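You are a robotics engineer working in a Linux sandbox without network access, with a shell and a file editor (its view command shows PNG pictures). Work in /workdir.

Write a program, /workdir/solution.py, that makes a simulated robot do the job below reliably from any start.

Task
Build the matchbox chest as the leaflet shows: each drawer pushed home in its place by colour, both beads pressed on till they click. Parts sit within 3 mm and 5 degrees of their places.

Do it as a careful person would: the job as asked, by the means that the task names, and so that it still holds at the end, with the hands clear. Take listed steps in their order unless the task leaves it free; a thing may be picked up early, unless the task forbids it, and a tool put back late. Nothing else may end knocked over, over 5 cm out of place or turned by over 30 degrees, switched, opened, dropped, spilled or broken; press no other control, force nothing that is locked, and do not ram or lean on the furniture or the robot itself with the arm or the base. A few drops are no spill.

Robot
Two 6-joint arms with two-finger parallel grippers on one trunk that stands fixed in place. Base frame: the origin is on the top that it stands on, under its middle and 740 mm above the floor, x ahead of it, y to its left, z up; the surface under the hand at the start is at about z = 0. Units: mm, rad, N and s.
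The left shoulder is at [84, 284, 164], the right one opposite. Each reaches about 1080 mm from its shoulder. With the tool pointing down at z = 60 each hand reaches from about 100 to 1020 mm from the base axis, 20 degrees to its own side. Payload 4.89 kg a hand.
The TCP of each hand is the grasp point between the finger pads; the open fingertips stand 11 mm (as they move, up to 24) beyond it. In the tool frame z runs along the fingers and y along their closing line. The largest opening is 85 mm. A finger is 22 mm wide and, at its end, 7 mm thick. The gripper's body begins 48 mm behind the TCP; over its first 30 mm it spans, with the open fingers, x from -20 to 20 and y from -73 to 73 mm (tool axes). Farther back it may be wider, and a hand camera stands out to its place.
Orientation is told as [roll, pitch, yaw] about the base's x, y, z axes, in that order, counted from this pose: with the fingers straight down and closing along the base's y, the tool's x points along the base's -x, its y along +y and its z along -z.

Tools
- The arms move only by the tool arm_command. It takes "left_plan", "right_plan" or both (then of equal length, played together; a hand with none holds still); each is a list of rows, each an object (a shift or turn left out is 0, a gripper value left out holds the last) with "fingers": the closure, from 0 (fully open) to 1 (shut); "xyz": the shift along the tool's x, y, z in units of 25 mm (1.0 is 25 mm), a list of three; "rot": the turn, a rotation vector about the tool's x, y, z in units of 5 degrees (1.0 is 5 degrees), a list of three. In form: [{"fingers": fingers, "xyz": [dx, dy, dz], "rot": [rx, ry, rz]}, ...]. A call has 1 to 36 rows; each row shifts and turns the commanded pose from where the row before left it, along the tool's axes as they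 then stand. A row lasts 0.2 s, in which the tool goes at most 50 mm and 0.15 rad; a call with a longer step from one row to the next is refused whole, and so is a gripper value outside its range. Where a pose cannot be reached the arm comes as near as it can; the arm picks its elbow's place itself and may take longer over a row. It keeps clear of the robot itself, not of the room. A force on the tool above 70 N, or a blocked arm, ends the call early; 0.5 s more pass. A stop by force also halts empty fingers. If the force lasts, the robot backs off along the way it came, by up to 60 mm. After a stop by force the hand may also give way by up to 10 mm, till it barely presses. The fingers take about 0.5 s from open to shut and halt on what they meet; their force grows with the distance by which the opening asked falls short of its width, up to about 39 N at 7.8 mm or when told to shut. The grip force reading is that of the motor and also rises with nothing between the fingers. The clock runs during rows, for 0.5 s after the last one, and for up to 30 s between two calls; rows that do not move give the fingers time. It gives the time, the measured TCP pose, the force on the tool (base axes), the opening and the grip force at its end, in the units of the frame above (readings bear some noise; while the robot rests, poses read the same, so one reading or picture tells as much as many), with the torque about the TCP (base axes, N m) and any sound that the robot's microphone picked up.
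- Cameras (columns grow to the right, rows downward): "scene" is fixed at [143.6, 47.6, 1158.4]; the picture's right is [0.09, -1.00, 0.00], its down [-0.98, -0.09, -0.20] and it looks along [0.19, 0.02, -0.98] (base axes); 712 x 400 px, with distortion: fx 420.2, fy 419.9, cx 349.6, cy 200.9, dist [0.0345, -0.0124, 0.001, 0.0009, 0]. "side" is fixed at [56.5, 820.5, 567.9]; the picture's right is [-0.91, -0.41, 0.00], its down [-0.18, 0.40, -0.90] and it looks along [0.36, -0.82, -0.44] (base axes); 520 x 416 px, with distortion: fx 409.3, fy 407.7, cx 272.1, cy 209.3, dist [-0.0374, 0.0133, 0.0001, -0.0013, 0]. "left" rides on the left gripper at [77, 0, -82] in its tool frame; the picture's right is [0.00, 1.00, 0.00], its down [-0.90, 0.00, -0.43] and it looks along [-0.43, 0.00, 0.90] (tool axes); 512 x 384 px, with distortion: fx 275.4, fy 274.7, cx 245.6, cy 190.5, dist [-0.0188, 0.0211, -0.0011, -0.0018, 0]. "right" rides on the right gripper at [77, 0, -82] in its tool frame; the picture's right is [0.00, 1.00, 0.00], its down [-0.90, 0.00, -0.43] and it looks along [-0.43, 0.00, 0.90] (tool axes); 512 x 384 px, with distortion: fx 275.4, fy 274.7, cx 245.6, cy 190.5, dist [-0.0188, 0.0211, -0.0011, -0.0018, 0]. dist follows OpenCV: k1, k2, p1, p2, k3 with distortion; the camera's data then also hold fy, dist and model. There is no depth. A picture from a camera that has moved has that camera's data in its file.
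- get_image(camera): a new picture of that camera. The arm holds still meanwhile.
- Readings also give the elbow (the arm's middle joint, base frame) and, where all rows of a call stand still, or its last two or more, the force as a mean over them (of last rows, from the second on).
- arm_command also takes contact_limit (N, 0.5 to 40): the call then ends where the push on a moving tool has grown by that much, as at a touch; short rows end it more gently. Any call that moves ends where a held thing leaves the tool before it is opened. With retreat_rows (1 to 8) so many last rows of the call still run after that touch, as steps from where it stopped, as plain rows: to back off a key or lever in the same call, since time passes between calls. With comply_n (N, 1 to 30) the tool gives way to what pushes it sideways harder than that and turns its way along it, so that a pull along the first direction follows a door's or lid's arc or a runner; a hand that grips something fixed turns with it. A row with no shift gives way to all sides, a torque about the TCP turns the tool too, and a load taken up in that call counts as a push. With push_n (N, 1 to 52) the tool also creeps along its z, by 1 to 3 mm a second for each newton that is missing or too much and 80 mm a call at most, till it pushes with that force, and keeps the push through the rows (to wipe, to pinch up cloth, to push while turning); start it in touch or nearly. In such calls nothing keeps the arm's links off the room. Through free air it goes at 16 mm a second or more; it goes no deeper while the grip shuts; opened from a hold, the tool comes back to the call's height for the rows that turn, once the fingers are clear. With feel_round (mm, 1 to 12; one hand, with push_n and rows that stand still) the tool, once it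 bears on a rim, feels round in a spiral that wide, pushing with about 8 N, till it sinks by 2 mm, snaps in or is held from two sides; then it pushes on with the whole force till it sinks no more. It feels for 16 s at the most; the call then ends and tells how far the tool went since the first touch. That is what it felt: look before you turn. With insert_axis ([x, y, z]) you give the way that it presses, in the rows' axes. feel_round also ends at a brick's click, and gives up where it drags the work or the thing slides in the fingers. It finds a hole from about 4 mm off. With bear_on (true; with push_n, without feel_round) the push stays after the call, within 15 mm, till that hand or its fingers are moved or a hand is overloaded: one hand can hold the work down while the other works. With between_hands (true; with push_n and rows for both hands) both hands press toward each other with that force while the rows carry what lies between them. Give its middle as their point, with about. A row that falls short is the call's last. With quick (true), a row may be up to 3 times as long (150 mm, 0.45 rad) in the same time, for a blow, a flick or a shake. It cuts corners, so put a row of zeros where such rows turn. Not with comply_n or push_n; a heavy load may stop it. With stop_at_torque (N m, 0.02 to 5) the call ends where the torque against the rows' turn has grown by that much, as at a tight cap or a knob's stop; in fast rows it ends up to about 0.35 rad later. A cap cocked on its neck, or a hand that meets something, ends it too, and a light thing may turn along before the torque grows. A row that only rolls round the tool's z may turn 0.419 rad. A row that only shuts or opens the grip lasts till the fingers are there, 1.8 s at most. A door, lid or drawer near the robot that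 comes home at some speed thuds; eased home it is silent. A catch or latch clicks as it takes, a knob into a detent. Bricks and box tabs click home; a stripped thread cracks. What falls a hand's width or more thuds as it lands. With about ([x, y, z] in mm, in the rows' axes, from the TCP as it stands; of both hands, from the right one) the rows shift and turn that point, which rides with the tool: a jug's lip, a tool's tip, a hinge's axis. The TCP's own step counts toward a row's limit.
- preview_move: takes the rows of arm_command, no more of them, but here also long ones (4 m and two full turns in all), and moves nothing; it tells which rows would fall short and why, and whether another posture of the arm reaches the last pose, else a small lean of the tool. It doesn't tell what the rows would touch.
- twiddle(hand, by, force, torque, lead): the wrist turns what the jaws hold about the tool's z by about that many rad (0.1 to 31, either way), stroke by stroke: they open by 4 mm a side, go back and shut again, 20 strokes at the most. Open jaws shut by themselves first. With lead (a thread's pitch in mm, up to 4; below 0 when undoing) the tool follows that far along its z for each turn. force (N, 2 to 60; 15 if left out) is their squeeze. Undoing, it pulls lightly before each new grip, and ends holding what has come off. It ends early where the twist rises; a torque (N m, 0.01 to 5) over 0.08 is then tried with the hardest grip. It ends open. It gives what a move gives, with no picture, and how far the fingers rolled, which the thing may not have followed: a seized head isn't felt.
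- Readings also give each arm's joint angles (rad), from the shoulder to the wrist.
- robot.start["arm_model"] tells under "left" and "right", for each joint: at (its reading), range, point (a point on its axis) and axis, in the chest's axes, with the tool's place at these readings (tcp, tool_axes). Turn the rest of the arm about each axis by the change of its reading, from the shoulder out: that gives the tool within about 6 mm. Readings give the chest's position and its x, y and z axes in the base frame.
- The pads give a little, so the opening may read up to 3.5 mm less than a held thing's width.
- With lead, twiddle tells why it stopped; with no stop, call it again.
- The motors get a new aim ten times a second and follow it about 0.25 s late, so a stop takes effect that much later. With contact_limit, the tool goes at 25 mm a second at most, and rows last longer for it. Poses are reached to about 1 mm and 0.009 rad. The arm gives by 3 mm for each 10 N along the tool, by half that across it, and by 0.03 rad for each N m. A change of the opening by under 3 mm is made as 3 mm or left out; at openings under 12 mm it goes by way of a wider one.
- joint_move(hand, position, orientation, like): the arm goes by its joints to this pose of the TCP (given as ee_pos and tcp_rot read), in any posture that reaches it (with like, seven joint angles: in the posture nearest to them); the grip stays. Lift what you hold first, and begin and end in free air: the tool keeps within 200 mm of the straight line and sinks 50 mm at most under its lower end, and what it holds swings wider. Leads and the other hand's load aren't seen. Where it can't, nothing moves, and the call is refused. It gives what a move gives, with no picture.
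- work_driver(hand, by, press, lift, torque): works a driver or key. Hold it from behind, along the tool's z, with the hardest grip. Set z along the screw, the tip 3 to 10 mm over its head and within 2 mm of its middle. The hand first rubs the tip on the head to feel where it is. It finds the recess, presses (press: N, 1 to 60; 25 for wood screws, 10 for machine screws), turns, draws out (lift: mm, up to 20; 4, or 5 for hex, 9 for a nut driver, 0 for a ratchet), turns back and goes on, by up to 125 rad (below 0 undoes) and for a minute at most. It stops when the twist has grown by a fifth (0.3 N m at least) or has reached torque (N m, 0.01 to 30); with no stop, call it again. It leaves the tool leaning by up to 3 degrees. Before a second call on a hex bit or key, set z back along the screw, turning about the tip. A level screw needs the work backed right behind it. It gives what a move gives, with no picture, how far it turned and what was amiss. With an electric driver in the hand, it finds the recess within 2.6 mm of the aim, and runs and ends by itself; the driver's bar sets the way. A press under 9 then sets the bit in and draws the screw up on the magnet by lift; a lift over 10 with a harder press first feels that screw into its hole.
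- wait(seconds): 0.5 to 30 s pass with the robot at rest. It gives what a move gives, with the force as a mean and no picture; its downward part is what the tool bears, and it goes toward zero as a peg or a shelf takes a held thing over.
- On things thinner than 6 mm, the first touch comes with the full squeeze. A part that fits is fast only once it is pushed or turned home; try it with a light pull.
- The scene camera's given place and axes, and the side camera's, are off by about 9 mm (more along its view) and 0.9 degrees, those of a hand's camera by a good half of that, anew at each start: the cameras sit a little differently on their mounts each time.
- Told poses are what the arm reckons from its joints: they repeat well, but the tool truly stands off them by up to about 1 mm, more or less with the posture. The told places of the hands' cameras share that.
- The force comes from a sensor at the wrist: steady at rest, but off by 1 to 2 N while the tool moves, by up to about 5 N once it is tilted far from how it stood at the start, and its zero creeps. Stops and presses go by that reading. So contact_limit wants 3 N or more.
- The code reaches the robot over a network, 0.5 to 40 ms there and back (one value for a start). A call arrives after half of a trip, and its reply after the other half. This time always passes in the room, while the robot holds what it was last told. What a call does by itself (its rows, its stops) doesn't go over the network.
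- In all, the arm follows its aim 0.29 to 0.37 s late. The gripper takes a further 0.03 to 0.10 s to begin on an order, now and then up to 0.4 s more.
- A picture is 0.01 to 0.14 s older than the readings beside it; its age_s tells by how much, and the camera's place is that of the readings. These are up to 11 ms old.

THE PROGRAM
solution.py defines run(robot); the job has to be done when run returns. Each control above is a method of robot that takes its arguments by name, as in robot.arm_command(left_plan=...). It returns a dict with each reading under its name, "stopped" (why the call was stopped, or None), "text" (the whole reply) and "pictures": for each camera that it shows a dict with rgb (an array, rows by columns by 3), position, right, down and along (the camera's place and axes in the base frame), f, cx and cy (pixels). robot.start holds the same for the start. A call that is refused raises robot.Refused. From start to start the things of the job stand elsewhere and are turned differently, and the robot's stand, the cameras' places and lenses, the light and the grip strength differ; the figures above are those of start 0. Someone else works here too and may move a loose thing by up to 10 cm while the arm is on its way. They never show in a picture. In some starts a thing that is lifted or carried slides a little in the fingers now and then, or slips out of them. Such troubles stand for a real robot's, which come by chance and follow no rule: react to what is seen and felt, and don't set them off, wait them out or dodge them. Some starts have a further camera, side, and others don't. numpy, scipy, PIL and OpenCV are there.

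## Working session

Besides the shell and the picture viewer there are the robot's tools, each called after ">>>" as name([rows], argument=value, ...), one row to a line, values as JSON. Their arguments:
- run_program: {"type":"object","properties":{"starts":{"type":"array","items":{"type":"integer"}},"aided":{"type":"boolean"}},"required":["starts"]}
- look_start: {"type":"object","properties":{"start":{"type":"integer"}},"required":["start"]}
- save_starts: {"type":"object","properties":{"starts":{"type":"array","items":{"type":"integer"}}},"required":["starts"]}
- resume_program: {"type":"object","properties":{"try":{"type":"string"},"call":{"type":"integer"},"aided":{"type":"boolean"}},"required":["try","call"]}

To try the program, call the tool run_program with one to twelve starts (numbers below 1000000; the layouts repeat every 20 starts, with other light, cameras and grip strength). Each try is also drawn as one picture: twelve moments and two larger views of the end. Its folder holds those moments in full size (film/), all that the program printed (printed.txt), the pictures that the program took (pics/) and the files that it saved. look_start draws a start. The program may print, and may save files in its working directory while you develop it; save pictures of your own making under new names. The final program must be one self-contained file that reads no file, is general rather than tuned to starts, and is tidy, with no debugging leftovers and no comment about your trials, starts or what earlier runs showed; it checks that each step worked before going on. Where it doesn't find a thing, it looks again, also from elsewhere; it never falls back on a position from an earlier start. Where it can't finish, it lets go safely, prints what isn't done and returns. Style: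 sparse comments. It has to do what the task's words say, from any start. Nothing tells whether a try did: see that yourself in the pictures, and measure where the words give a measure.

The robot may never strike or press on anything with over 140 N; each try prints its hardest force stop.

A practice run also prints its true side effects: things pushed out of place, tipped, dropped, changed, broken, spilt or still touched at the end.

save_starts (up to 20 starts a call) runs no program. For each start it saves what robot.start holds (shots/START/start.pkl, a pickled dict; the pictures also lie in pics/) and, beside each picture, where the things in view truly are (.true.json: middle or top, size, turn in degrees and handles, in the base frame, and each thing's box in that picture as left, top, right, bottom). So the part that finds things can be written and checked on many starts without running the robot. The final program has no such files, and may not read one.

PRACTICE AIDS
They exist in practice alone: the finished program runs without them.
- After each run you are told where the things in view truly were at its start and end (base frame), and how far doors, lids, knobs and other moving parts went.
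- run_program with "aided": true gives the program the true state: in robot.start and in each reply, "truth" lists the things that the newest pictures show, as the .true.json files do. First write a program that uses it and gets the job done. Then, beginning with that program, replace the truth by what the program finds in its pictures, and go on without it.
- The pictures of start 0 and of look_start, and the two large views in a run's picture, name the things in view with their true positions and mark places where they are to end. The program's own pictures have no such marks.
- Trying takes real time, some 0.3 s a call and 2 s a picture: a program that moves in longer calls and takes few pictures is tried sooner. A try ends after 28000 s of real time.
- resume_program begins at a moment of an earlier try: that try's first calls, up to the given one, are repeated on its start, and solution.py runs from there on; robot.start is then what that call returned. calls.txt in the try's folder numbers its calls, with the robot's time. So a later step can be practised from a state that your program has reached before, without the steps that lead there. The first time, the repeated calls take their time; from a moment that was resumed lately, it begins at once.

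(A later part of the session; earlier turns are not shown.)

```bash
cd /workdir && cat src/g_task.py
```

```text
# ---------------------------------------------------------------- the job

SPOT_YAWS = (0, 30, -30, 60, -60, 90, -90, 135, -135, 180)
HANDOVERS = [shift(x, 0, z) @ turn("z", yaw) for x, z in ((370, 215), (430, 260)) for yaw in (0, 20, -20, 35, -35)]
HOME, NEARLY_HOME = 1.6, 2.8  # how far short a part may be seen to sit; the second if more pushing doesn't help
PLAIN = {STOREY: 0.6, TOP: 0.6, DRAWER: 0.35, BEAD: 0.35, CREST: 0.2}  # least share of the edges that show close by
LENS = np.array([77.0, 0, -82])
SURVEY = (  # x, y, z, yaw, lean, roll of the right hand
    (338, 200, 320, 0, -20, 0), (338, -50, 320, 0, -20, 0), (298, 50, 272, -80, -15, 0), (366, 18, 185, -85, 5, 0),
    (385, -83, 190, -40, -20, 0), (291, -30, 170, 0, 22, 0), (340, -99, 175, 0, 0, 20), (339, 59, 175, 0, 0, -20),
    (385, -57, 190, 40, -20, 0), (362, -97, 185, 80, 5, 0), (327, 100, 270, 70, -15, 0), (318, 230, 230, 0, 0, 0),
)


def aimed(eye, target, yaw):
    """Tool pose that has the camera at eye and the target just under the fingertips in its picture."""
    d = (target - eye) @ turn("z", yaw)[:3, :3] / norm(target - eye)
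    T = tool_pose((0, 0, 0), yaw, np.degrees(np.arcsin(d[0])) - 18, np.degrees(np.arctan2(d[1], -d[2])))
    T[:3, 3] = eye - apply(T, LENS)
    return T


class Builder:
    def __init__(self, robot):
        self.robot = robot
        self.world = World()
        self.left, self.right = self.arms = [Arm(robot, side, self.world) for side in ("left", "right")]
        self.arm, self.inspected, self.searches, self.shoves = self.right, None, 0, []
        world = self.world
        base = SimpleNamespace(part=world.plinth)
        storeys = [Seat(f"storey {k + 1}", world.storeys, base, shift(z=12 + 27 * k)) for k in range(3)]
        top = Seat("top", [world.top], base, shift(z=93))
        beads = [Seat(f"{side} bead", world.beads, base, shift(0, y, 102))
                 for side, y in (("left", POST_Y), ("right", -POST_Y))]
        drawers = [Seat(f"{colour} drawer of {storey.name}", [d for d in world.drawers if d.colour == colour],
                        storey, shift(-0.8, y, 2.5))
                   for storey, row in zip(storeys, LEAFLET_ROWS) for colour, y in zip(row, (BAY_Y, -BAY_Y))]
        self.seats = [*storeys, top, *beads, Seat("crest", [world.crest], top, shift(18, 0, 1)), *drawers]

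    def partner(self, arm):
        return self.left if arm is self.right else self.right

    def use(self, arm):
        self.partner(arm).park()
        self.arm = arm
        return arm

    def nearest(self, point):
        """Both arms, the one on the point's side first."""
        return self.arms if point[1] > self.world.board[1, 3] + 60 else self.arms[::-1]

    # ---- looking

    def tour(self, arm):
        self.use(arm).fingers(85)
        views = []
        for x, y, z, yaw, lean, roll in SURVEY:
            if arm.go(tool_pose((x, arm.sign * (y + 90) - 90, z), arm.sign * yaw, lean, arm.sign * roll)):
                views.append(arm.picture())
        return views

    def survey(self):
        world = self.world
        for arm in self.arms:
            arm.move(shift(min(0, 380 - arm.T[0, 3])) @ arm.T)
        views, cloud = [], []
        for arm in (self.right, self.left):
            views.append(self.tour(arm))
            cloud.append(calibrate(arm.camera, views[-1]))
            dbg('cal', arm.side, arm.camera.correction[:3, 3].round(1), len(cloud[-1]))  #DEV
        views = views[0] + views[1]
        if not world.find(world.plinth, views) and not world.find(world.plinth, self.tour(self.right)):
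            raise Trouble("the plinth is not to be seen")
        world.lay_out(np.vstack(cloud))
        views += self.scan(apply(world.board, [(0, 370, 0), (0, -370, 0)]), (180, 90, -90))
        for part in world.loose:
            world.find(part, views)
            dbg('found', part)  #DEV
        for part in world.loose:
            if part.T is None:
                self.search(part)

    def look(self, arm, target, azimuth, elevation, distance):
        """A picture of the target from that side, if the hand can get there."""
        eye = target + distance * turn("yz", (-elevation, azimuth))[:3, 0]
        now = tool_angles(arm.T)[0]

        def effort(T):
            yaw, lean, roll = tool_angles(T)
            return np.hypot(lean, roll) + 0.12 * abs(wrap(yaw - now))

        poses = sorted((aimed(eye, target, yaw) for yaw in range(0, 360, 30)), key=effort)
        for T in [T for T in poses if abs(arm.wind(T)) < 150 and T[2, 3] < 350 and arm.clearance(T) > 15][:3]:
            if arm.go(T):
                return arm.picture()
        return None

    def scan(self, places, azimuths):
        views = []
        for place in places:
            arm = self.use(self.nearest(place)[0])
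            arm.fingers(85)
            views += [self.look(arm, place, azimuth, 66, 320) for azimuth in azimuths]
        return [view for view in views if view]

    def search(self, part, near=None):
        """Find a part anew: about where it was, then everywhere, each time from other sides."""
        world, part.T = self.world, None
        azimuths = np.array([180, 90, 0, -90]) + 25 * self.searches
        self.searches += 1
        areas = [apply(world.board, [(-50, y, 0) for y in (340, 130, -130, -340)])]
        if near is not None:
            areas.insert(0, [np.array([np.clip(near[0], 200, 440), near[1], 20])])
        for places in areas:
            views = self.scan(places, azimuths)
            for tumbled in {part.tumbled, True}:
                if world.find(part, views, tumbled):
                    part.tumbled = tumbled
                    return True
        return False

    def strays(self, views):
        """Loose parts that should show in the views and don't."""
        lost = []
        for part in self.world.others():
            others = self.world.others(part)
            near = [v for v in views if not part.placed and norm(v.eye[:3, 3] - part.middle) < 300
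                    and len(visible_edges(part, part.T, v, others)[0]) > (20 if part.shape is BEAD else 50)]
            if near and fit(part, part.T, near, others, (3, 1.5), (2, 2, 2, 3, 3, 3))[1] < 0.25:
                lost.append(part)
        return lost

    def examine(self, arm, part):
        """Look at a part closely from several sides, to know just how it lies; False if it is gone."""
        world, shape = self.world, part.shape
        elevation, distance = {BEAD: (52, 150), STOREY: (50, 220), TOP: (62, 220)}.get(shape, (60, 190))
        facing = heading(part.T) if shape is not BEAD else 0
        unsure = part.tumbled and shape is DRAWER
        elevation -= 10 * unsure
        self.use(arm).fingers(85)
        views = []
        for azimuth in facing + np.array([180, 0, 90, -90]):
            looks = (self.look(arm, part.middle, azimuth + aside, elevation + higher, distance + 4 * higher)
                     for aside, higher in ((0, 0), (25, 0), (-25, 0), (0, 14)))
            views += islice(filter(None, looks), 1)
            plain = shape is CREST or abs(evidence(part, part.T, views, world.others(part))) > 0.25
            if len(views) > 1 and plain and not unsure:
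                break
        if not views:
            raise Trouble(f"the {part.name} can't be looked at")
        up = "xyz"[np.argmax(abs(part.T[2, :3]))]
        turns = [turn(up, angle) for angle in range(0, 360, {DRAWER: 90, STOREY: 180, TOP: 180}.get(shape, 360))]
        if unsure:
            turns += [turned @ turn("x", 180) for turned in turns]
        guesses = [part.T @ shift(*shape.middle) @ turned @ shift(*-shape.middle) for turned in turns]
        score, T = world.best_of(part, guesses, views)
        found = score > 0.4
        if found:
            part.T = T
        dbg('examined', part, round(score, 2), len(views))  #DEV
        lost = [other for other in self.strays(views) if other is not part] + ([] if found else [part])
        self.recover(lost)
        return not lost

    def recover(self, lost):
        places = [part.middle for part in lost]
        for part in lost:
            dbg('lost', part)  #DEV
            part.T = None
        for part, place in zip(lost, places):
            self.search(part, place)
            dbg('found again', part)  #DEV

    def inspect(self, arm, seat, tool=None):
        """Pictures of a seat from both sides, best with the hand turned as it will work there."""
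        tool = tool_pose((0, 0, 0), *seat.fitting.view) if tool is None else tool
        target = apply(seat.home, {STOREY: 20 * Z, DRAWER: -27 * X}.get(seat.pool[0].shape, 0 * Z))
        self.use(arm).fingers(85)
        views = []
        for side in (-70, 70, 0):
            for distance in (150, 180, 210, 250):
                T = pose((0, 0, 0), tool[:3, :3])
                T[:3, 3] = target - apply(T, LENS + distance * np.array([-0.33, 0, 0.94]) + side * distance / 180 * Y)
                if arm.clearance(T) > 15 and arm.go(T):
                    views.append(arm.picture())
                    break
        self.inspected = arm, tool, seat, views
        return views

    def refit(self, views, seat, level=True):
        """Fit the chest as a whole, then the part that bears the seat, which has some play."""
        world, support = self.world, seat.support.part

        def carry(moved, T):
            moved.T = T
            for other in self.seats:
                if other.part and other.part is not moved:
                    other.part.T = other.home

        carry(world.plinth, world.plinth.T)
        T, share = fit(world.plinth, world.plinth.T, views, world.others(), (3, 1.5, 1), (2, 2, 1, 0.01, 0.01, 1),
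                       riders=world.stack()[1:])
        dbg('chest', T[:3, 3].round(2), round(heading(T), 2), round(share, 2))  #DEV
        if share > 0.25:
            carry(world.plinth, shift(*T[:3, 3]) @ turn("z", heading(T)))
            T, share = fit(support, support.T, views, world.others(), (1.5, 1), (0.15, 0.15, 0.01, 0.01, 0.01, 0.1))
            dbg('support', (T - support.T)[:3, 3].round(2), round(heading(T), 2), round(share, 2))  #DEV
            if level:
                T[2, 3] += BOARD_TOP - world.plinth.T[2, 3]
                world.plinth.T[2, 3] = BOARD_TOP
                carry(support, T)

    def sighting(self, seat, part, views):
        """The pose on or by its way in at which the part is seen best; None if it isn't seen there."""
        way, others = seat.fitting.way, self.world.others(part)
        probe, give = part, [*np.where(way, 10, 1), 2, 2, 2]
        if part.shape is DRAWER:
            probe, give = Part("knob", KNOB_ALONE, None, seat.home), (10, 0.3, 0.3, 0.01, 0.01, 0.01)
        seen, best = None, seat.fitting.share
        for short in np.arange(0, seat.entry, 7):
            T, share = fit(probe, seat.short_of_home(short), views, others, (4, 2, 1), give)
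            if short == 0 or share > best: dbg('verify', part.name, short, (inv(seat.home) @ T)[:3, 3].round(2), round(gap(T, seat.home)[1], 1), round(share, 2))  #DEV
            if share > best:
                seen, best = T, share + 0.05
        return seen

    # ---- planning

    def takes(self, arm, part):
        """Grips, the best first, with which the hand fits round the part as it lies."""
        options = []
        for spin, grip in product(range(0, 180, 30) if part.shape is BEAD else (0,), GRIPS[part.shape]):
            start = part.T @ turn("z", spin)
            tool = start @ grip.tool
            lean = np.degrees(np.arccos(np.clip(-tool[2, 2], -1, 1)))
            if lean < 55 and abs(tool[2, 1]) < 0.45 and abs(arm.wind(tool)) < 168:
                cost = grip.cost + max(0, lean - 25) / 5 + abs(arm.wind(tool)) / 300
                options += [(cost + k, Take(start, grip, min(85, grip.width + spare)))
                            for k, spare in enumerate((14, 8))]
        for _, take in sorted(options, key=lambda option: option[0]):
            tool = take.start @ take.grip.tool
            if (not any(alike(tool, miss, 4, 20) for miss in part.misses)
                    and all(arm.clearance(tool @ shift(z=-back), take.opening) > 2.4 for back in (0, 12, 28, 45))
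                    and arm.clearance(tool, take.grip.width, part) > 1.8):
                yield take

    def can_let_go(self, arm, part, tool, width):
        return abs(arm.wind(tool)) < 168 and all(arm.clearance(tool @ shift(z=-back), width + spare, part) > 2.2
                                                 for back, spare in ((0, 0), (0, 9), (45, 9)))

    def release(self, arm, part, seat, tool, width):
        """How far short of home the hand has to let go; None if it can't put the part in."""
        for short in seat.fitting.releases:
            T = seat.short_of_home(short) @ tool
            if T[2, 2] < 0.05 and self.can_let_go(arm, part, T, width):
                return short
        return None

    def blockers(self, seat):
        """Loose parts that lie where the hand and its part have to pass on their way in."""
        shape = seat.pool[0].shape
        grip = GRIPS[shape][0]
        points = np.vstack([apply(grip.tool, hand_skin(round(grip.width + 9))), shape.skin])
        shorts = np.linspace(seat.fitting.releases[0], seat.entry + 20, 8)
        swept = np.vstack([apply(seat.short_of_home(short), points) for short in shorts])
        return [part for part in self.world.others() if not part.placed and separation(swept, [part], 5) < 4]

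    def direct(self, arm, part, seat):
        """Plans to take the part straight to its seat."""
        for take in self.takes(arm, part):
            grip = take.grip

            def awkwardness(spin):
                yaw = tool_angles(seat.home @ spin @ grip.tool)[0]
                return abs(yaw + 60 * arm.sign * (grip.tool[2, 2] > -0.6)) - 10 * spin[0, 0]

            for spin in sorted((turn("z", angle) for angle in seat.fitting.spins), key=awkwardness):
                short = self.release(arm, part, seat, spin @ grip.tool, grip.width)
                if short is not None:
                    first, last = (seat.short_of_home(way) @ spin @ grip.tool for way in (seat.entry + 14, short))
                    if arm.clearance(first, grip.width, part) > 2.2 and arm.reaches(take.start @ grip.tool, last):
                        yield Plan(arm, take, spin, None)

    def spots(self, arm, part, tipped):
        """Poses in which the part may be put down: on the board, in easy reach, away from all else."""
        world, radius = self.world, part.shape.radius
        grid = product(range(-125, 71, 10), [y for y in range(-350, 351, 10) if abs(y) > 110 + radius], (0,))
        places = apply(world.board, list(grid))[:, :2]
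        own, other = (norm(places - BASES[a.side], axis=1) for a in (arm, self.partner(arm)))
        away = norm(places - part.middle[:2], axis=1)
        things = np.vstack([apply(t.T, t.shape.skin[::3])[:, :2] for t in (*world.others(part), world.stand)])
        room = KDTree(things).query(places)[0] - radius
< truncated lines 295-387 >
...        for lean, yaw in product((0, -6, 20, -20), ALL_ROUND[::3]):
                tool = tool_pose(behind, yaw, lean) @ shift(-11 * np.sign(lean), 0, -tip_length(0))
                if (not any(alike(tool, tried, 4, 10) for tried in self.shoves) and arm.clearance(tool, 0) > 2.4
                        and all(arm.clearance(shift(*far * way) @ tool, 0, part) > 2.4 for far in (25, 50))
                        and arm.reaches(tool) and arm.go(shift(z=30) @ tool)):
                    self.shoves.append(tool)
                    if not arm.feel(-30 * Z, 4):
                        arm.feel(50 * way, 8)
                        arm.move(shift(*-5 * way) @ arm.T)
                    arm.move(shift(z=45) @ arm.T)
                    dbg('shoved', part, way.round(1), yaw, lean, aim)  #DEV
                    return self.recover([part])
        raise Trouble(f"the {part.name} is out of reach")

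    def look_in_hand(self, arm):
        """See whether the part has slid down between the fingers or turned; False if it isn't made out there."""
        part, view = arm.held, arm.picture()
        closing = abs(arm.hold[1, :3]) > 0.7
        give = np.r_[np.where(closing, 0.3, 3), np.where(closing, 3, 0.2)]
        seen, best = part.T, fit(part, part.T, [view], (), (1, 1), (0.4, 0.4, 0.4, 0.1, 0.1, 0.1))[1]
        dbg('in hand nominal', part.name, round(best, 2))  #DEV
        for swivel, reach in ((0, 2), (0, 5), (0, 10), (12, 10), (-12, 10), (24, 10), (-24, 10)):
            guess = arm.T @ shift(z=10) @ turn("y", swivel) @ shift(z=-10) @ arm.hold
            T, share = fit(part, guess, [view], (), np.geomspace(reach, 1, 4), give)
            if share > best + 0.13 and (apply(T, part.shape.middle) - part.middle)[2] < 2.5:
                d = inv(part.T) @ T  #DEV
                dbg('in hand SLID', part.name, swivel, reach, (apply(d, part.shape.middle) - part.shape.middle).round(2), np.degrees(turn_between(np.eye(4), d)).round(2), round(share, 2))  #DEV
                seen, best = T, share
        arm.carries_at(seen)
        return best > 0.75 * PLAIN[part.shape]

    def touch_rim(self, arm, seat, spin):
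        """Feel how low a small part hangs in the fingers, by setting it on the rim beside its hole."""
        part = arm.held
        above = seat.short_of_home(seat.rim + 13) @ spin @ shift(*seat.fitting.beside)
        arm.move(above @ inv(arm.hold), contact_limit=7)
        if arm.feel(-17 * Z, 3):
            sunk = (part.T - seat.short_of_home(seat.rim))[2, 3]
            dbg('rim', part.name, round(sunk, 2), arm.force)  #DEV
            if abs(sunk) > 1.5:
                arm.carries_at(shift(z=-sunk) @ part.T)
        arm.move(shift(z=9) @ arm.T)

    def withdraw(self, arm):
        arm.let_go(min(85, arm.opening + 10))
        arm.move(arm.T @ shift(z=-45))

    def put_down(self, arm, spot):
        arm.travel(shift(z=22) @ spot @ inv(arm.hold))
        if FITTINGS[arm.held.shape].beside is None:
            self.look_in_hand(arm)
            arm.move(shift(z=15) @ spot @ inv(arm.hold), contact_limit=7)
        arm.feel((spot[2, 3] - arm.held.T[2, 3] - 2.5) * Z, 4)
        self.withdraw(arm)

    def set_aside(self, arm):
        """Put down what the hand holds, upright if it can be."""
        part = arm.held
        for spot in (spot for tipped in part.shape.lies for spot in self.spots(arm, part, tipped)):
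            tool = shift(z=2) @ spot @ inv(arm.hold)
            if self.can_put_down(arm, part, tool, arm.width) and arm.reaches(tool) and arm.go(shift(z=20) @ tool):
                return self.put_down(arm, spot)
        arm.unload()

    def hand_over(self, giver):
        """Pass a crest that was lifted lying flat to the other hand, which takes it by its faces."""
        part, taker = giver.held, self.partner(giver)
        up, ahead = (np.array([0, -giver.sign, z]) / np.sqrt(2) for z in (1, -1))
        ahead *= np.sign(giver.hold[2, 0])
        offered = pose(R=np.c_[ahead, np.cross(up, ahead), up]) @ inv(giver.hold)
        choices = [grip for grip in GRIPS[CREST] if grip.tool[2, 2] < -0.99]
        taker.fingers(25)
        for place in HANDOVERS:
            if abs(giver.wind(place @ offered)) < 168 and giver.go(place @ offered):
                grip = min(choices, key=lambda grip: abs(taker.wind(part.T @ grip.tool)))
                tool = part.T @ grip.tool
                if taker.go(tool @ shift(z=-50)):
                    break
        else:
            raise Trouble(f"the hands can't meet to pass the {part.name}")
        taker.move(tool, contact_limit=5)
        if not taker.grab(part, inv(grip.tool), grip.width):
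            self.withdraw(taker)
            taker.park()
            raise Trouble(f"the other hand didn't get hold of the {part.name}")
        self.arm = taker
        self.withdraw(giver)
        giver.park()

    def insert(self, arm, part, seat, spin):
        """Bring the held part to its seat and slide it in as far as the fingers allow."""
        fitting, entry, home = seat.fitting, seat.entry, seat.home @ spin
        way, across = seat.home[:3, :3] @ fitting.way, np.cross(fitting.way, Y)
        arm.travel(shift(*-way * (entry + 14)) @ home @ inv(arm.hold))
        for nudge in NUDGES:
            if nudge == (0, 0):
                if fitting.beside is not None:
                    self.touch_rim(arm, seat, spin)
                elif not self.look_in_hand(arm):
                    raise Trouble(f"the {part.name} doesn't sit in the fingers as it should")
            short = self.release(arm, part, seat, spin @ inv(arm.hold), arm.width)
            short = fitting.releases[-1] if short is None else short
            aside = np.multiply(nudge, fitting.steps) @ (across, Y) + 1.5 * Z * (part.shape is DRAWER)
            arm.settle(shift(*aside - way * entry) @ home @ inv(arm.hold), way)
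            if part.shape is DRAWER:
                idle = arm.idle_force()
                if not arm.push(way * 8, idle):
                    arm.feel(way * (entry - short - 8), 4)
            else:
                arm.feel(way * (entry - short + 1.5), 7)
            left = (home - part.T)[:3, 3] @ way
            dbg('insert', part.name, nudge, 'left', round(left, 2), 'short', short, (part.T - home)[:3, 3].round(2), arm.force)  #DEV
            if left < min(short + fitting.slack, seat.rim - 2.5):
                return True
            arm.move(shift(*-way * (entry + 4 - left)) @ arm.T)
        return False

    def press(self, arm, seat, part, forces):
        """Press a part down with the shut fingertips; tells whether it clicked."""
        top = (-12, 0, 9) if part.shape is TOP else part.shape.corners[:, 2].max() * Z
        pressed = tool_pose(apply(seat.home, top) + tip_length(0) * Z, 0)
        high = (part.T - seat.home)[2, 3] + 25
        arm.travel(shift(z=high) @ pressed)
        arm.fingers(0)
        arm.feel(-(high + 3) * Z, 6)
        dbg('touch', (arm.T - pressed)[2, 3], arm.force)  #DEV
        clicked, entered = False, (arm.T - pressed)[2, 3] < seat.rim - 3
        for force in forces if entered else ():
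            heard = arm.command([{}] * 6, push_n=force)["text"]
            dbg('press', force, (arm.T - pressed)[2, 3], arm.force)  #DEV
            clicked = "snap" in heard or "click" in heard
            if clicked:
                break
        arm.move(shift(z=35) @ arm.T)
        return clicked

    def push_drawer(self, arm, seat, part):
        """Push the knob with the shut fingers, bit by bit; tells whether the drawer came to bear."""
        way = seat.home[:3, 0]
        pushing = seat.home @ tool_pose((-37.3, 0, 10), 0, 10) @ shift(11, 0, 5 - tip_length(0))
        out = (seat.home - part.T)[:3, 3] @ way
        arm.travel(shift(*-way * (out + 18) + 30 * Z) @ pushing)
        arm.fingers(0)
        arm.move(shift(*-way * (out + 8)) @ pushing, contact_limit=7)
        idle = arm.idle_force()
        stops = (*range(int(out) // 10 * 10, 0, -10), 3, 1, 0, -1, -2, -3)
        bears = any(arm.push(way * ((pushing - arm.aim)[:3, 3] @ way - stop), idle) for stop in stops)
        dbg('pushed', (arm.T - pushing)[:3, 3].round(2), arm.force, bears)  #DEV
        arm.feel(-way * 15, 10)
        return bears

    def check(self, arm, seat, part, lean=0):
        """Look how far the part is from home; None if it isn't in the seat."""
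        seat.part, part.placed, part.T = part, True, seat.home
        views = self.inspect(arm, seat, tool_pose((0, 0, 0), *np.add(seat.fitting.view, (0, lean))))
        self.refit(views, seat, level=False)
        seen = self.sighting(seat, part, views)
        short = seat.shortfall(seen)
        if short is None:
            seat.vacate(None if part.shape is DRAWER else seen)
        else:
            part.T = seat.short_of_home(short)
        return short

    def finish(self, arm, seat):
        """Drive the part in the seat home and look that it is."""
        part = seat.part
        for attempt in range(6):
            felt = True
            if part.shape is DRAWER:
                felt = self.push_drawer(arm, seat, part)
            elif part.shape is BEAD:
                felt = self.press(arm, seat, part, (25, 38, 50))
            elif attempt:
                self.press(arm, seat, part, (6 + 3 * attempt,))
            short = self.check(arm, seat, part)
            if part.shape is DRAWER and seat.part and short > NEARLY_HOME and not felt:
                seat.vacate()
            if not seat.part:
                arm.lost = (part, seat.home[:3, 3]) if part.T is None else None
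                raise Trouble(f"the {part.name} is not in its seat")
            if short < (HOME if attempt < 3 else NEARLY_HOME) and (felt or attempt):
                seat.done = True
                return
        raise Trouble(f"the {part.name} doesn't go home")

    def retrieve(self, arm, seat):
        """Find the part that got away; it may have fallen into its seat."""
        (part, near), arm.lost = arm.lost, None
        part.tumbled = True
        arm.move(arm.T @ shift(z=-30))
        if part in seat.pool and norm((near - seat.home[:3, 3])[:2]) < 110:
            self.check(arm, seat, part, lean=10)
        if part.T is None:
            self.search(part, near)
        dbg('found again', part)  #DEV

    def install(self, part, seat):
        """One go at putting the part in the seat; with no seat, at moving it out of the way."""
        part.tries += 1
        if part.T is None and not self.search(part):
            raise Trouble(f"a {part.name} is not to be seen")
        if not self.examine(self.nearest(part.middle)[0], part):
            return
        plan = len(part.misses) < 3 and next(self.plans(part, seat), None)
        if not plan:
            part.misses = []
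            return self.shove(part)
        arm, take, spin, spot = plan
        if spot is not None:
            dbg('staging', part.name, arm.side, tool_angles(take.start @ take.grip.tool).round(), tool_angles(spot @ take.grip.tool).round(), spot[:3, 3].round(), spot[2, 2].round(1))  #DEV
            if self.pick(arm, part, take):
                self.hand_over(arm) if part.shape is CREST and spot[2, 2] < 0.5 else self.put_down(arm, spot)
            return
        tool = seat.home @ spin @ take.grip.tool
        dbg('plan', arm.side, 'cost', round(take.grip.cost, 1), take.opening, tool_angles(take.start @ take.grip.tool).round(), tool_angles(tool).round())  #DEV
        last = self.inspected
        fresh = last and last[0] is arm and gap(last[1], tool)[1] < 25 and gap(last[2].home, seat.home)[0] < 60
        self.refit(last[3] if fresh else self.inspect(arm, seat, tool), seat)
        if not self.pick(arm, part, take):
            return
        self.inspected = None
        if not self.insert(arm, part, seat, spin):
            raise Trouble(f"the {part.name} doesn't go in")
        self.withdraw(arm)
        seat.part, part.placed = part, True

    def effort(self, part):
        take = part.T is not None and next(self.takes(self.nearest(part.middle)[0], part), None)
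        return 10 * part.tries + (take.grip.cost if take else 30)

    def step(self, seat):
        """Do the next thing that the seat needs."""
        if self.arm.held:
            self.set_aside(self.arm)
        elif self.arm.lost:
            self.retrieve(self.arm, seat)
        elif seat.part:
            self.finish(self.arm, seat)
        else:
            blockers = self.blockers(seat)
            part = min(blockers or [part for part in seat.pool if not part.placed], key=self.effort)
            self.install(part, seat if part in seat.pool and len(blockers) < 2 else None)

    def fill(self, seat):
        troubles = Counter()
        for _ in range(24):
            if seat.done or not self.arm.held and max(troubles.values(), default=0) > 3:
                break
            try:
                self.step(seat)
            except (Trouble, self.robot.Refused) as trouble:
                dbg('TROUBLE', trouble)  #DEV
                if not troubles[str(trouble)]:
                    print(f"{seat.name}: {trouble}")
                troubles[str(trouble)] += 1

    def review(self):
        """Look the whole chest over for what has come loose."""
        middle = self.seats[-3]
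        views = self.inspect(self.right, middle, tool_pose((0, 0, 0), 0, 30))
        self.refit(views, middle, level=False)
        for seat in self.seats[4:]:
            if seat.done:
                short = seat.shortfall(self.sighting(seat, seat.part, views))
                if short is None or short > HOME:
                    short = self.check(self.right, seat, seat.part)
                seat.done = short is not None and short < HOME

    def build(self):
        self.survey()
        for seat in self.seats:
            if checkpoint(self, seat): continue  #DEV
            self.fill(seat)
            if not seat.done and seat in self.seats[:4]:
                return
        for _ in range(3):
            dbg('===== review')  #DEV
            self.review()
            undone = [seat for seat in self.seats if not seat.done]
            for seat in undone:
                self.fill(seat)
            if not any(seat.done for seat in undone):
                break

    def leave(self):
        """Put down what is still held, and take the hands away."""
        for arm in self.arms:
            with suppress(Trouble, self.robot.Refused):
                if arm.held:
                    self.set_aside(arm)
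            for action in (arm.unload, arm.park):
                with suppress(Trouble, self.robot.Refused):
                    action()


def run(robot):
    builder = Builder(robot)
    try:
        builder.build()
    except (Trouble, robot.Refused) as trouble:
        print(trouble)
    builder.leave()
    missing = [seat.name for seat in builder.seats if not seat.done]
    print(f"Not done: {', '.join(missing)}." if missing else "The chest is built.")
```

```bash
cd /workdir && sed -n 290,392p src/g_task.py; cat src/f_grips.py
```

```text
        places = apply(world.board, list(grid))[:, :2]
        own, other = (norm(places - BASES[a.side], axis=1) for a in (arm, self.partner(arm)))
        away = norm(places - part.middle[:2], axis=1)
        things = np.vstack([apply(t.T, t.shape.skin[::3])[:, :2] for t in (*world.others(part), world.stand)])
        room = KDTree(things).query(places)[0] - radius
        free = (places[:, 0] > 260) & (own > 300) & (other > 440) & (room > 10) & ((away > 50) | bool(arm.held))
        poses = []
        while free.any() and len(poses) < 3 * len(SPOT_YAWS):
            place = places[free][np.argmax((np.minimum(room, 80) - 0.08 * away)[free])]
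            poses += [world.rest(part.shape, place, turn("z", yaw) @ tipped) for yaw in SPOT_YAWS]
            free &= norm(places - place, axis=1) > 80
        return poses

    def can_put_down(self, arm, part, tool, width):
        return tool[2, 2] < -0.57 and abs(tool[2, 1]) < 0.2 and self.can_let_go(arm, part, tool, width)

    def staged(self, arm, part, tipped):
        """Plans to put the part down in the open, where it is better to take."""
        spots = self.spots(arm, part, tipped)
        for take in self.takes(arm, part):
            for spot in spots:
                first, last = take.start @ take.grip.tool, spot @ take.grip.tool
                if self.can_put_down(arm, part, last, take.grip.width) and arm.reaches(first, last):
                    yield Plan(arm, take, None, spot)

    def plans(self, part, seat):
        """Plans for the part, the best first; with no seat, only to move it out of the way."""
        arms = self.nearest(part.middle)
        for arm in (*arms, arms[0]) if seat else ():
            yield from self.direct(self.use(arm), part, seat)
        for tipped, arm in product(part.shape.lies, arms):
            if tipped[2, 2] > part.T[2, 2] - 0.4:
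                yield from self.staged(self.use(arm), part, tipped)
        if part.shape is BEAD and part.T[2, 2] < 0.5:
            part.T = shift(*part.middle - BEAD.middle)  # it is round enough to be moved by any grip
            yield from self.plans(part, None)

    # ---- handling

    def pick(self, arm, part, take):
        """Take the part; False if it has been moved meanwhile or isn't held."""
        world, grip, part.T = self.world, take.grip, take.start
        hover = part.T @ grip.tool @ shift(z=-45)
        self.use(arm).fingers(85 if arm.clearance(hover, 85) > 5 else take.opening)
        arm.travel(hover)
        view = arm.picture()
        turning = np.multiply((0.5, 0.5, 2), 0.3 if part.shape is BEAD else 1)
        T, share = fit(part, part.T, [view], world.others(part), (5, 2, 1), (1.5, 1.5, 0.7, *turning))
        dbg('hover', part.name, (T - part.T)[:3, 3].round(2), np.round(gap(T, part.T), 2), round(share, 2))  #DEV
        there = share > PLAIN[part.shape] and gap(T, part.T)[0] < 4
        lost = [other for other in self.strays([view]) if other is not part] + ([] if there else [part])
        if lost:
            self.recover(lost)
            return False
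        if T[2, 2] > 0.999 and abs(T[2, 3] - BOARD_TOP) < 1.5 and part.shape is not CREST:
            T = shift(*T[:2, 3], BOARD_TOP) @ turn("z", heading(T))
        part.T = T
        tool = T @ grip.tool
        arm.fingers(take.opening)
        arm.move(tool @ shift(z=-30))
        arm.feel(tool[:3, 3] - arm.aim[:3, 3], 5)
        miss = apply(inv(arm.T), tool[:3, 3])
        dbg('down', miss.round(2), arm.force)  #DEV
        if norm(miss) < 2.5 and arm.grab(part, shift(miss[0], 0, miss[2]) @ inv(grip.tool), grip.width):
            part.misses = []
            arm.move(shift(z=35) @ arm.T)
            return True
        dbg('not gripped', arm.opening)  #DEV
        part.misses.append(tool)
        arm.fingers(take.opening)
        arm.move(arm.T @ shift(z=-50))
        return False

    def shove(self, part):
        """With the shut fingertips, lay flat a part that stands on edge, or push one into the open."""
        world, points = self.world, apply(part.T, part.shape.skin)
        low, high = points[:, 2].min(), points[:, 2].max()
        things = [thing for thing in world.others(part) + world.fixed + world.robot
                  if apply(thing.T, thing.shape.corners)[:, 2].max() > low + 4]

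        def room(way):
            gaps = [min(solid.distance(apply(inv(thing.T), points + far * way)).min()
                        for thing in things for solid in thing.shape.solids) for far in (0, 12, 25, 45)]
            return gaps[-1] - 100 * (min(gaps) < min(0, gaps[0]) - 2)

        face = part.T[:3, 0 if part.shape is CREST else 2]
        if part.shape is not BEAD and abs(face[2]) < 0.3 and part.T[2, 2] < 0.9:
            ways, aims = np.outer((-1, 1), face * (1, 1, 0)), [(high - 10) * Z]
        elif part.shape is BEAD and high < BOARD_TOP + 10 and separation(points, [world.leaflet]) < 25:
            ways = [np.sign(part.middle - world.leaflet.middle) * Y]  # along the gap between board and leaflet
            aims = [(x, 0, BOARD_TOP + z) for z in (0.2, 1.4) for x in (3, 1, -1, -6)]
        else:
            ways, aims = sorted(RING, key=room, reverse=True), [(low + 3) * Z]
        for arm, way, aim in product(self.nearest(part.middle), [way for way in ways if room(way) > -20], aims):
            line = part.middle * (1, 1, 0) + aim - np.outer(range(10, 120, 2), way)
            behind = next(point for point in line if norm((points - point)[:, :2], axis=1).min() > 18)
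            self.use(arm).fingers(0)
            for lean, yaw in product((0, -6, 20, -20), ALL_ROUND[::3]):
                tool = tool_pose(behind, yaw, lean) @ shift(-11 * np.sign(lean), 0, -tip_length(0))
                if (not any(alike(tool, tried, 4, 10) for tried in self.shoves) and arm.clearance(tool, 0) > 2.4
                        and all(arm.clearance(shift(*far * way) @ tool, 0, part) > 2.4 for far in (25, 50))
                        and arm.reaches(tool) and arm.go(shift(z=30) @ tool)):
                    self.shoves.append(tool)


# ---------------------------------------------------------------- grips and seats

Grip = namedtuple("Grip", "cost tool width")  # tool: the hand's pose in the part's axes
Take = namedtuple("Take", "start grip opening")  # start: the part's pose
Plan = namedtuple("Plan", "arm take spin spot")  # it ends in the seat, turned by spin, or at a spot in the open

# way: the direction in; rim, releases: distances from home at which the part meets its seat and may be let go;
# slack: how much sooner it may stop; beside: a shift that sets it on the rim; steps: of the search for the hole;
# view: yaw and lean of the hand that looks at the seat; share: of the part's edges that show there, at the least
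Fitting = namedtuple("Fitting", "way rim releases slack beside spins steps view share")


class Seat:
    def __init__(self, name, pool, support, offset):
        self.name, self.pool, self.support, self.offset = name, pool, support, offset
        self.part, self.done = None, False
        self.fitting = FITTINGS[pool[0].shape]
        self.rim = self.fitting.rim or POST_TOP - offset[2, 3]
        self.entry = self.rim + 5

    @property
    def home(self):
        return self.support.part.T @ self.offset

    def short_of_home(self, distance):
        return self.home @ shift(*-distance * self.fitting.way)

    def vacate(self, T=None):
        self.part.placed, self.part.T, self.part = False, T, None

    def shortfall(self, T):
        """How far from home a part at this pose is; None if it isn't in the seat."""
        if T is not None:
            offset, way = (inv(self.home) @ T)[:3, 3], self.fitting.way
            if norm(np.cross(offset, way)) < 3 and -4 < -offset @ way < self.rim - 3:
                return -offset @ way
        return None


def grips(point, width, yaws, leans, depths, sides=(0,), cost=0.0):
    """Fingertips by depth past the point and by side beside it; the first of each choice is liked best."""
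    found = []
    for (i, yaw), lean, (j, depth), side in product(enumerate(yaws), leans, enumerate(depths), sides):
        tool = tool_pose(point, yaw, lean) @ shift(side, 0, depth - tip_length(width))
        found.append(Grip(cost + i + abs(lean - leans[0]) / 10 + j + abs(side) / (width / 4), tool, width))
    return found


def bite(shape, grip):
    """Area of a finger pad that lies on the shape."""
    pad = np.mgrid[-10.5:11, :1, -37.5:0].reshape(3, -1).T + (0, grip.width / 2 - 1.5, tip_length(grip.width))
    return max((shape.solids[0].distance(apply(grip.tool, pad * (1, side, 1))) < 0).sum() for side in (1, -1))


ALL_ROUND = [0, *(s * a for a in range(15, 181, 15) for s in (1, -1))][:-1]
LENGTHWISE = (0, 15, -15, 30, -30, 48, -48)
GRIPS = {
    STOREY: grips((0, 0, 13.5), 58, (-90, 90), (0, 12, -12, 25, -25, 40, -40), (4, -3), LENGTHWISE),
    TOP: grips((0, 0, 4.5), 59, (-90, 90), (0, 12, -12, 25, -25), (2, -0.5, -3), LENGTHWISE),
    CREST: grips((0, 0, 26), 5.2, (-90, 90), (0, 15, -15, 30, -30), (7,))
    + grips((0, 0, 10.25), 72, (0, 180), (90, -90), (1.2,), (0, 6, -6)),
    BEAD: grips((0, 0, 7), 16, (0, 180), ALL_ROUND, (4, 2), (0, 3, -3, 5, -5)),
    DRAWER: grips((-21, 0, 10), 46.4, (0,), (20, 10, 30, 0, 40), (4, 1))
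    + grips((0, 0, 10), 46.4, (0, 180), ALL_ROUND, (5, 0), (0, 12, -12), 5)
    + grips((-5.3, 0, 10), 63.9, (90, -90), ALL_ROUND, (5, 1), (0,), 7),
}
GRIPS = {shape: [grip for grip in choices if bite(shape, grip) > 20] for shape, choices in GRIPS.items()}
FITTINGS = {
    STOREY: Fitting(-Z, None, (0,), 8, None, (0,), (1.3, 1.3), (-90, 0), 0.4),
    TOP: Fitting(-Z, None, (0,), 8, None, (0,), (1.3, 1.3), (-90, 0), 0.4),
    CREST: Fitting(-Z, 8, (0,), 4.5, -6.5 * X, (0, 180), (0.6, 1.0), (0, 28), 0.27),
    BEAD: Fitting(-Z, 10, (2, 3.5, 5), 4, 4.7 * Y, range(0, 360, 30), (0.8, 0.8), (0, 0), 0.4),
    DRAWER: Fitting(X, 53, range(18, 31, 2), 2.5, None, (0,), (1.2, 0.9), (0, 22), 0.31),
}
NUDGES = ((0, 0), (1, 0), (-1, 0), (0, 1), (0, -1), (0, 0), (1, 1), (-1, -1), (1, -1), (-1, 1),
          (0, 0), (2, 0), (-2, 0), (0, 2), (0, -2))
```

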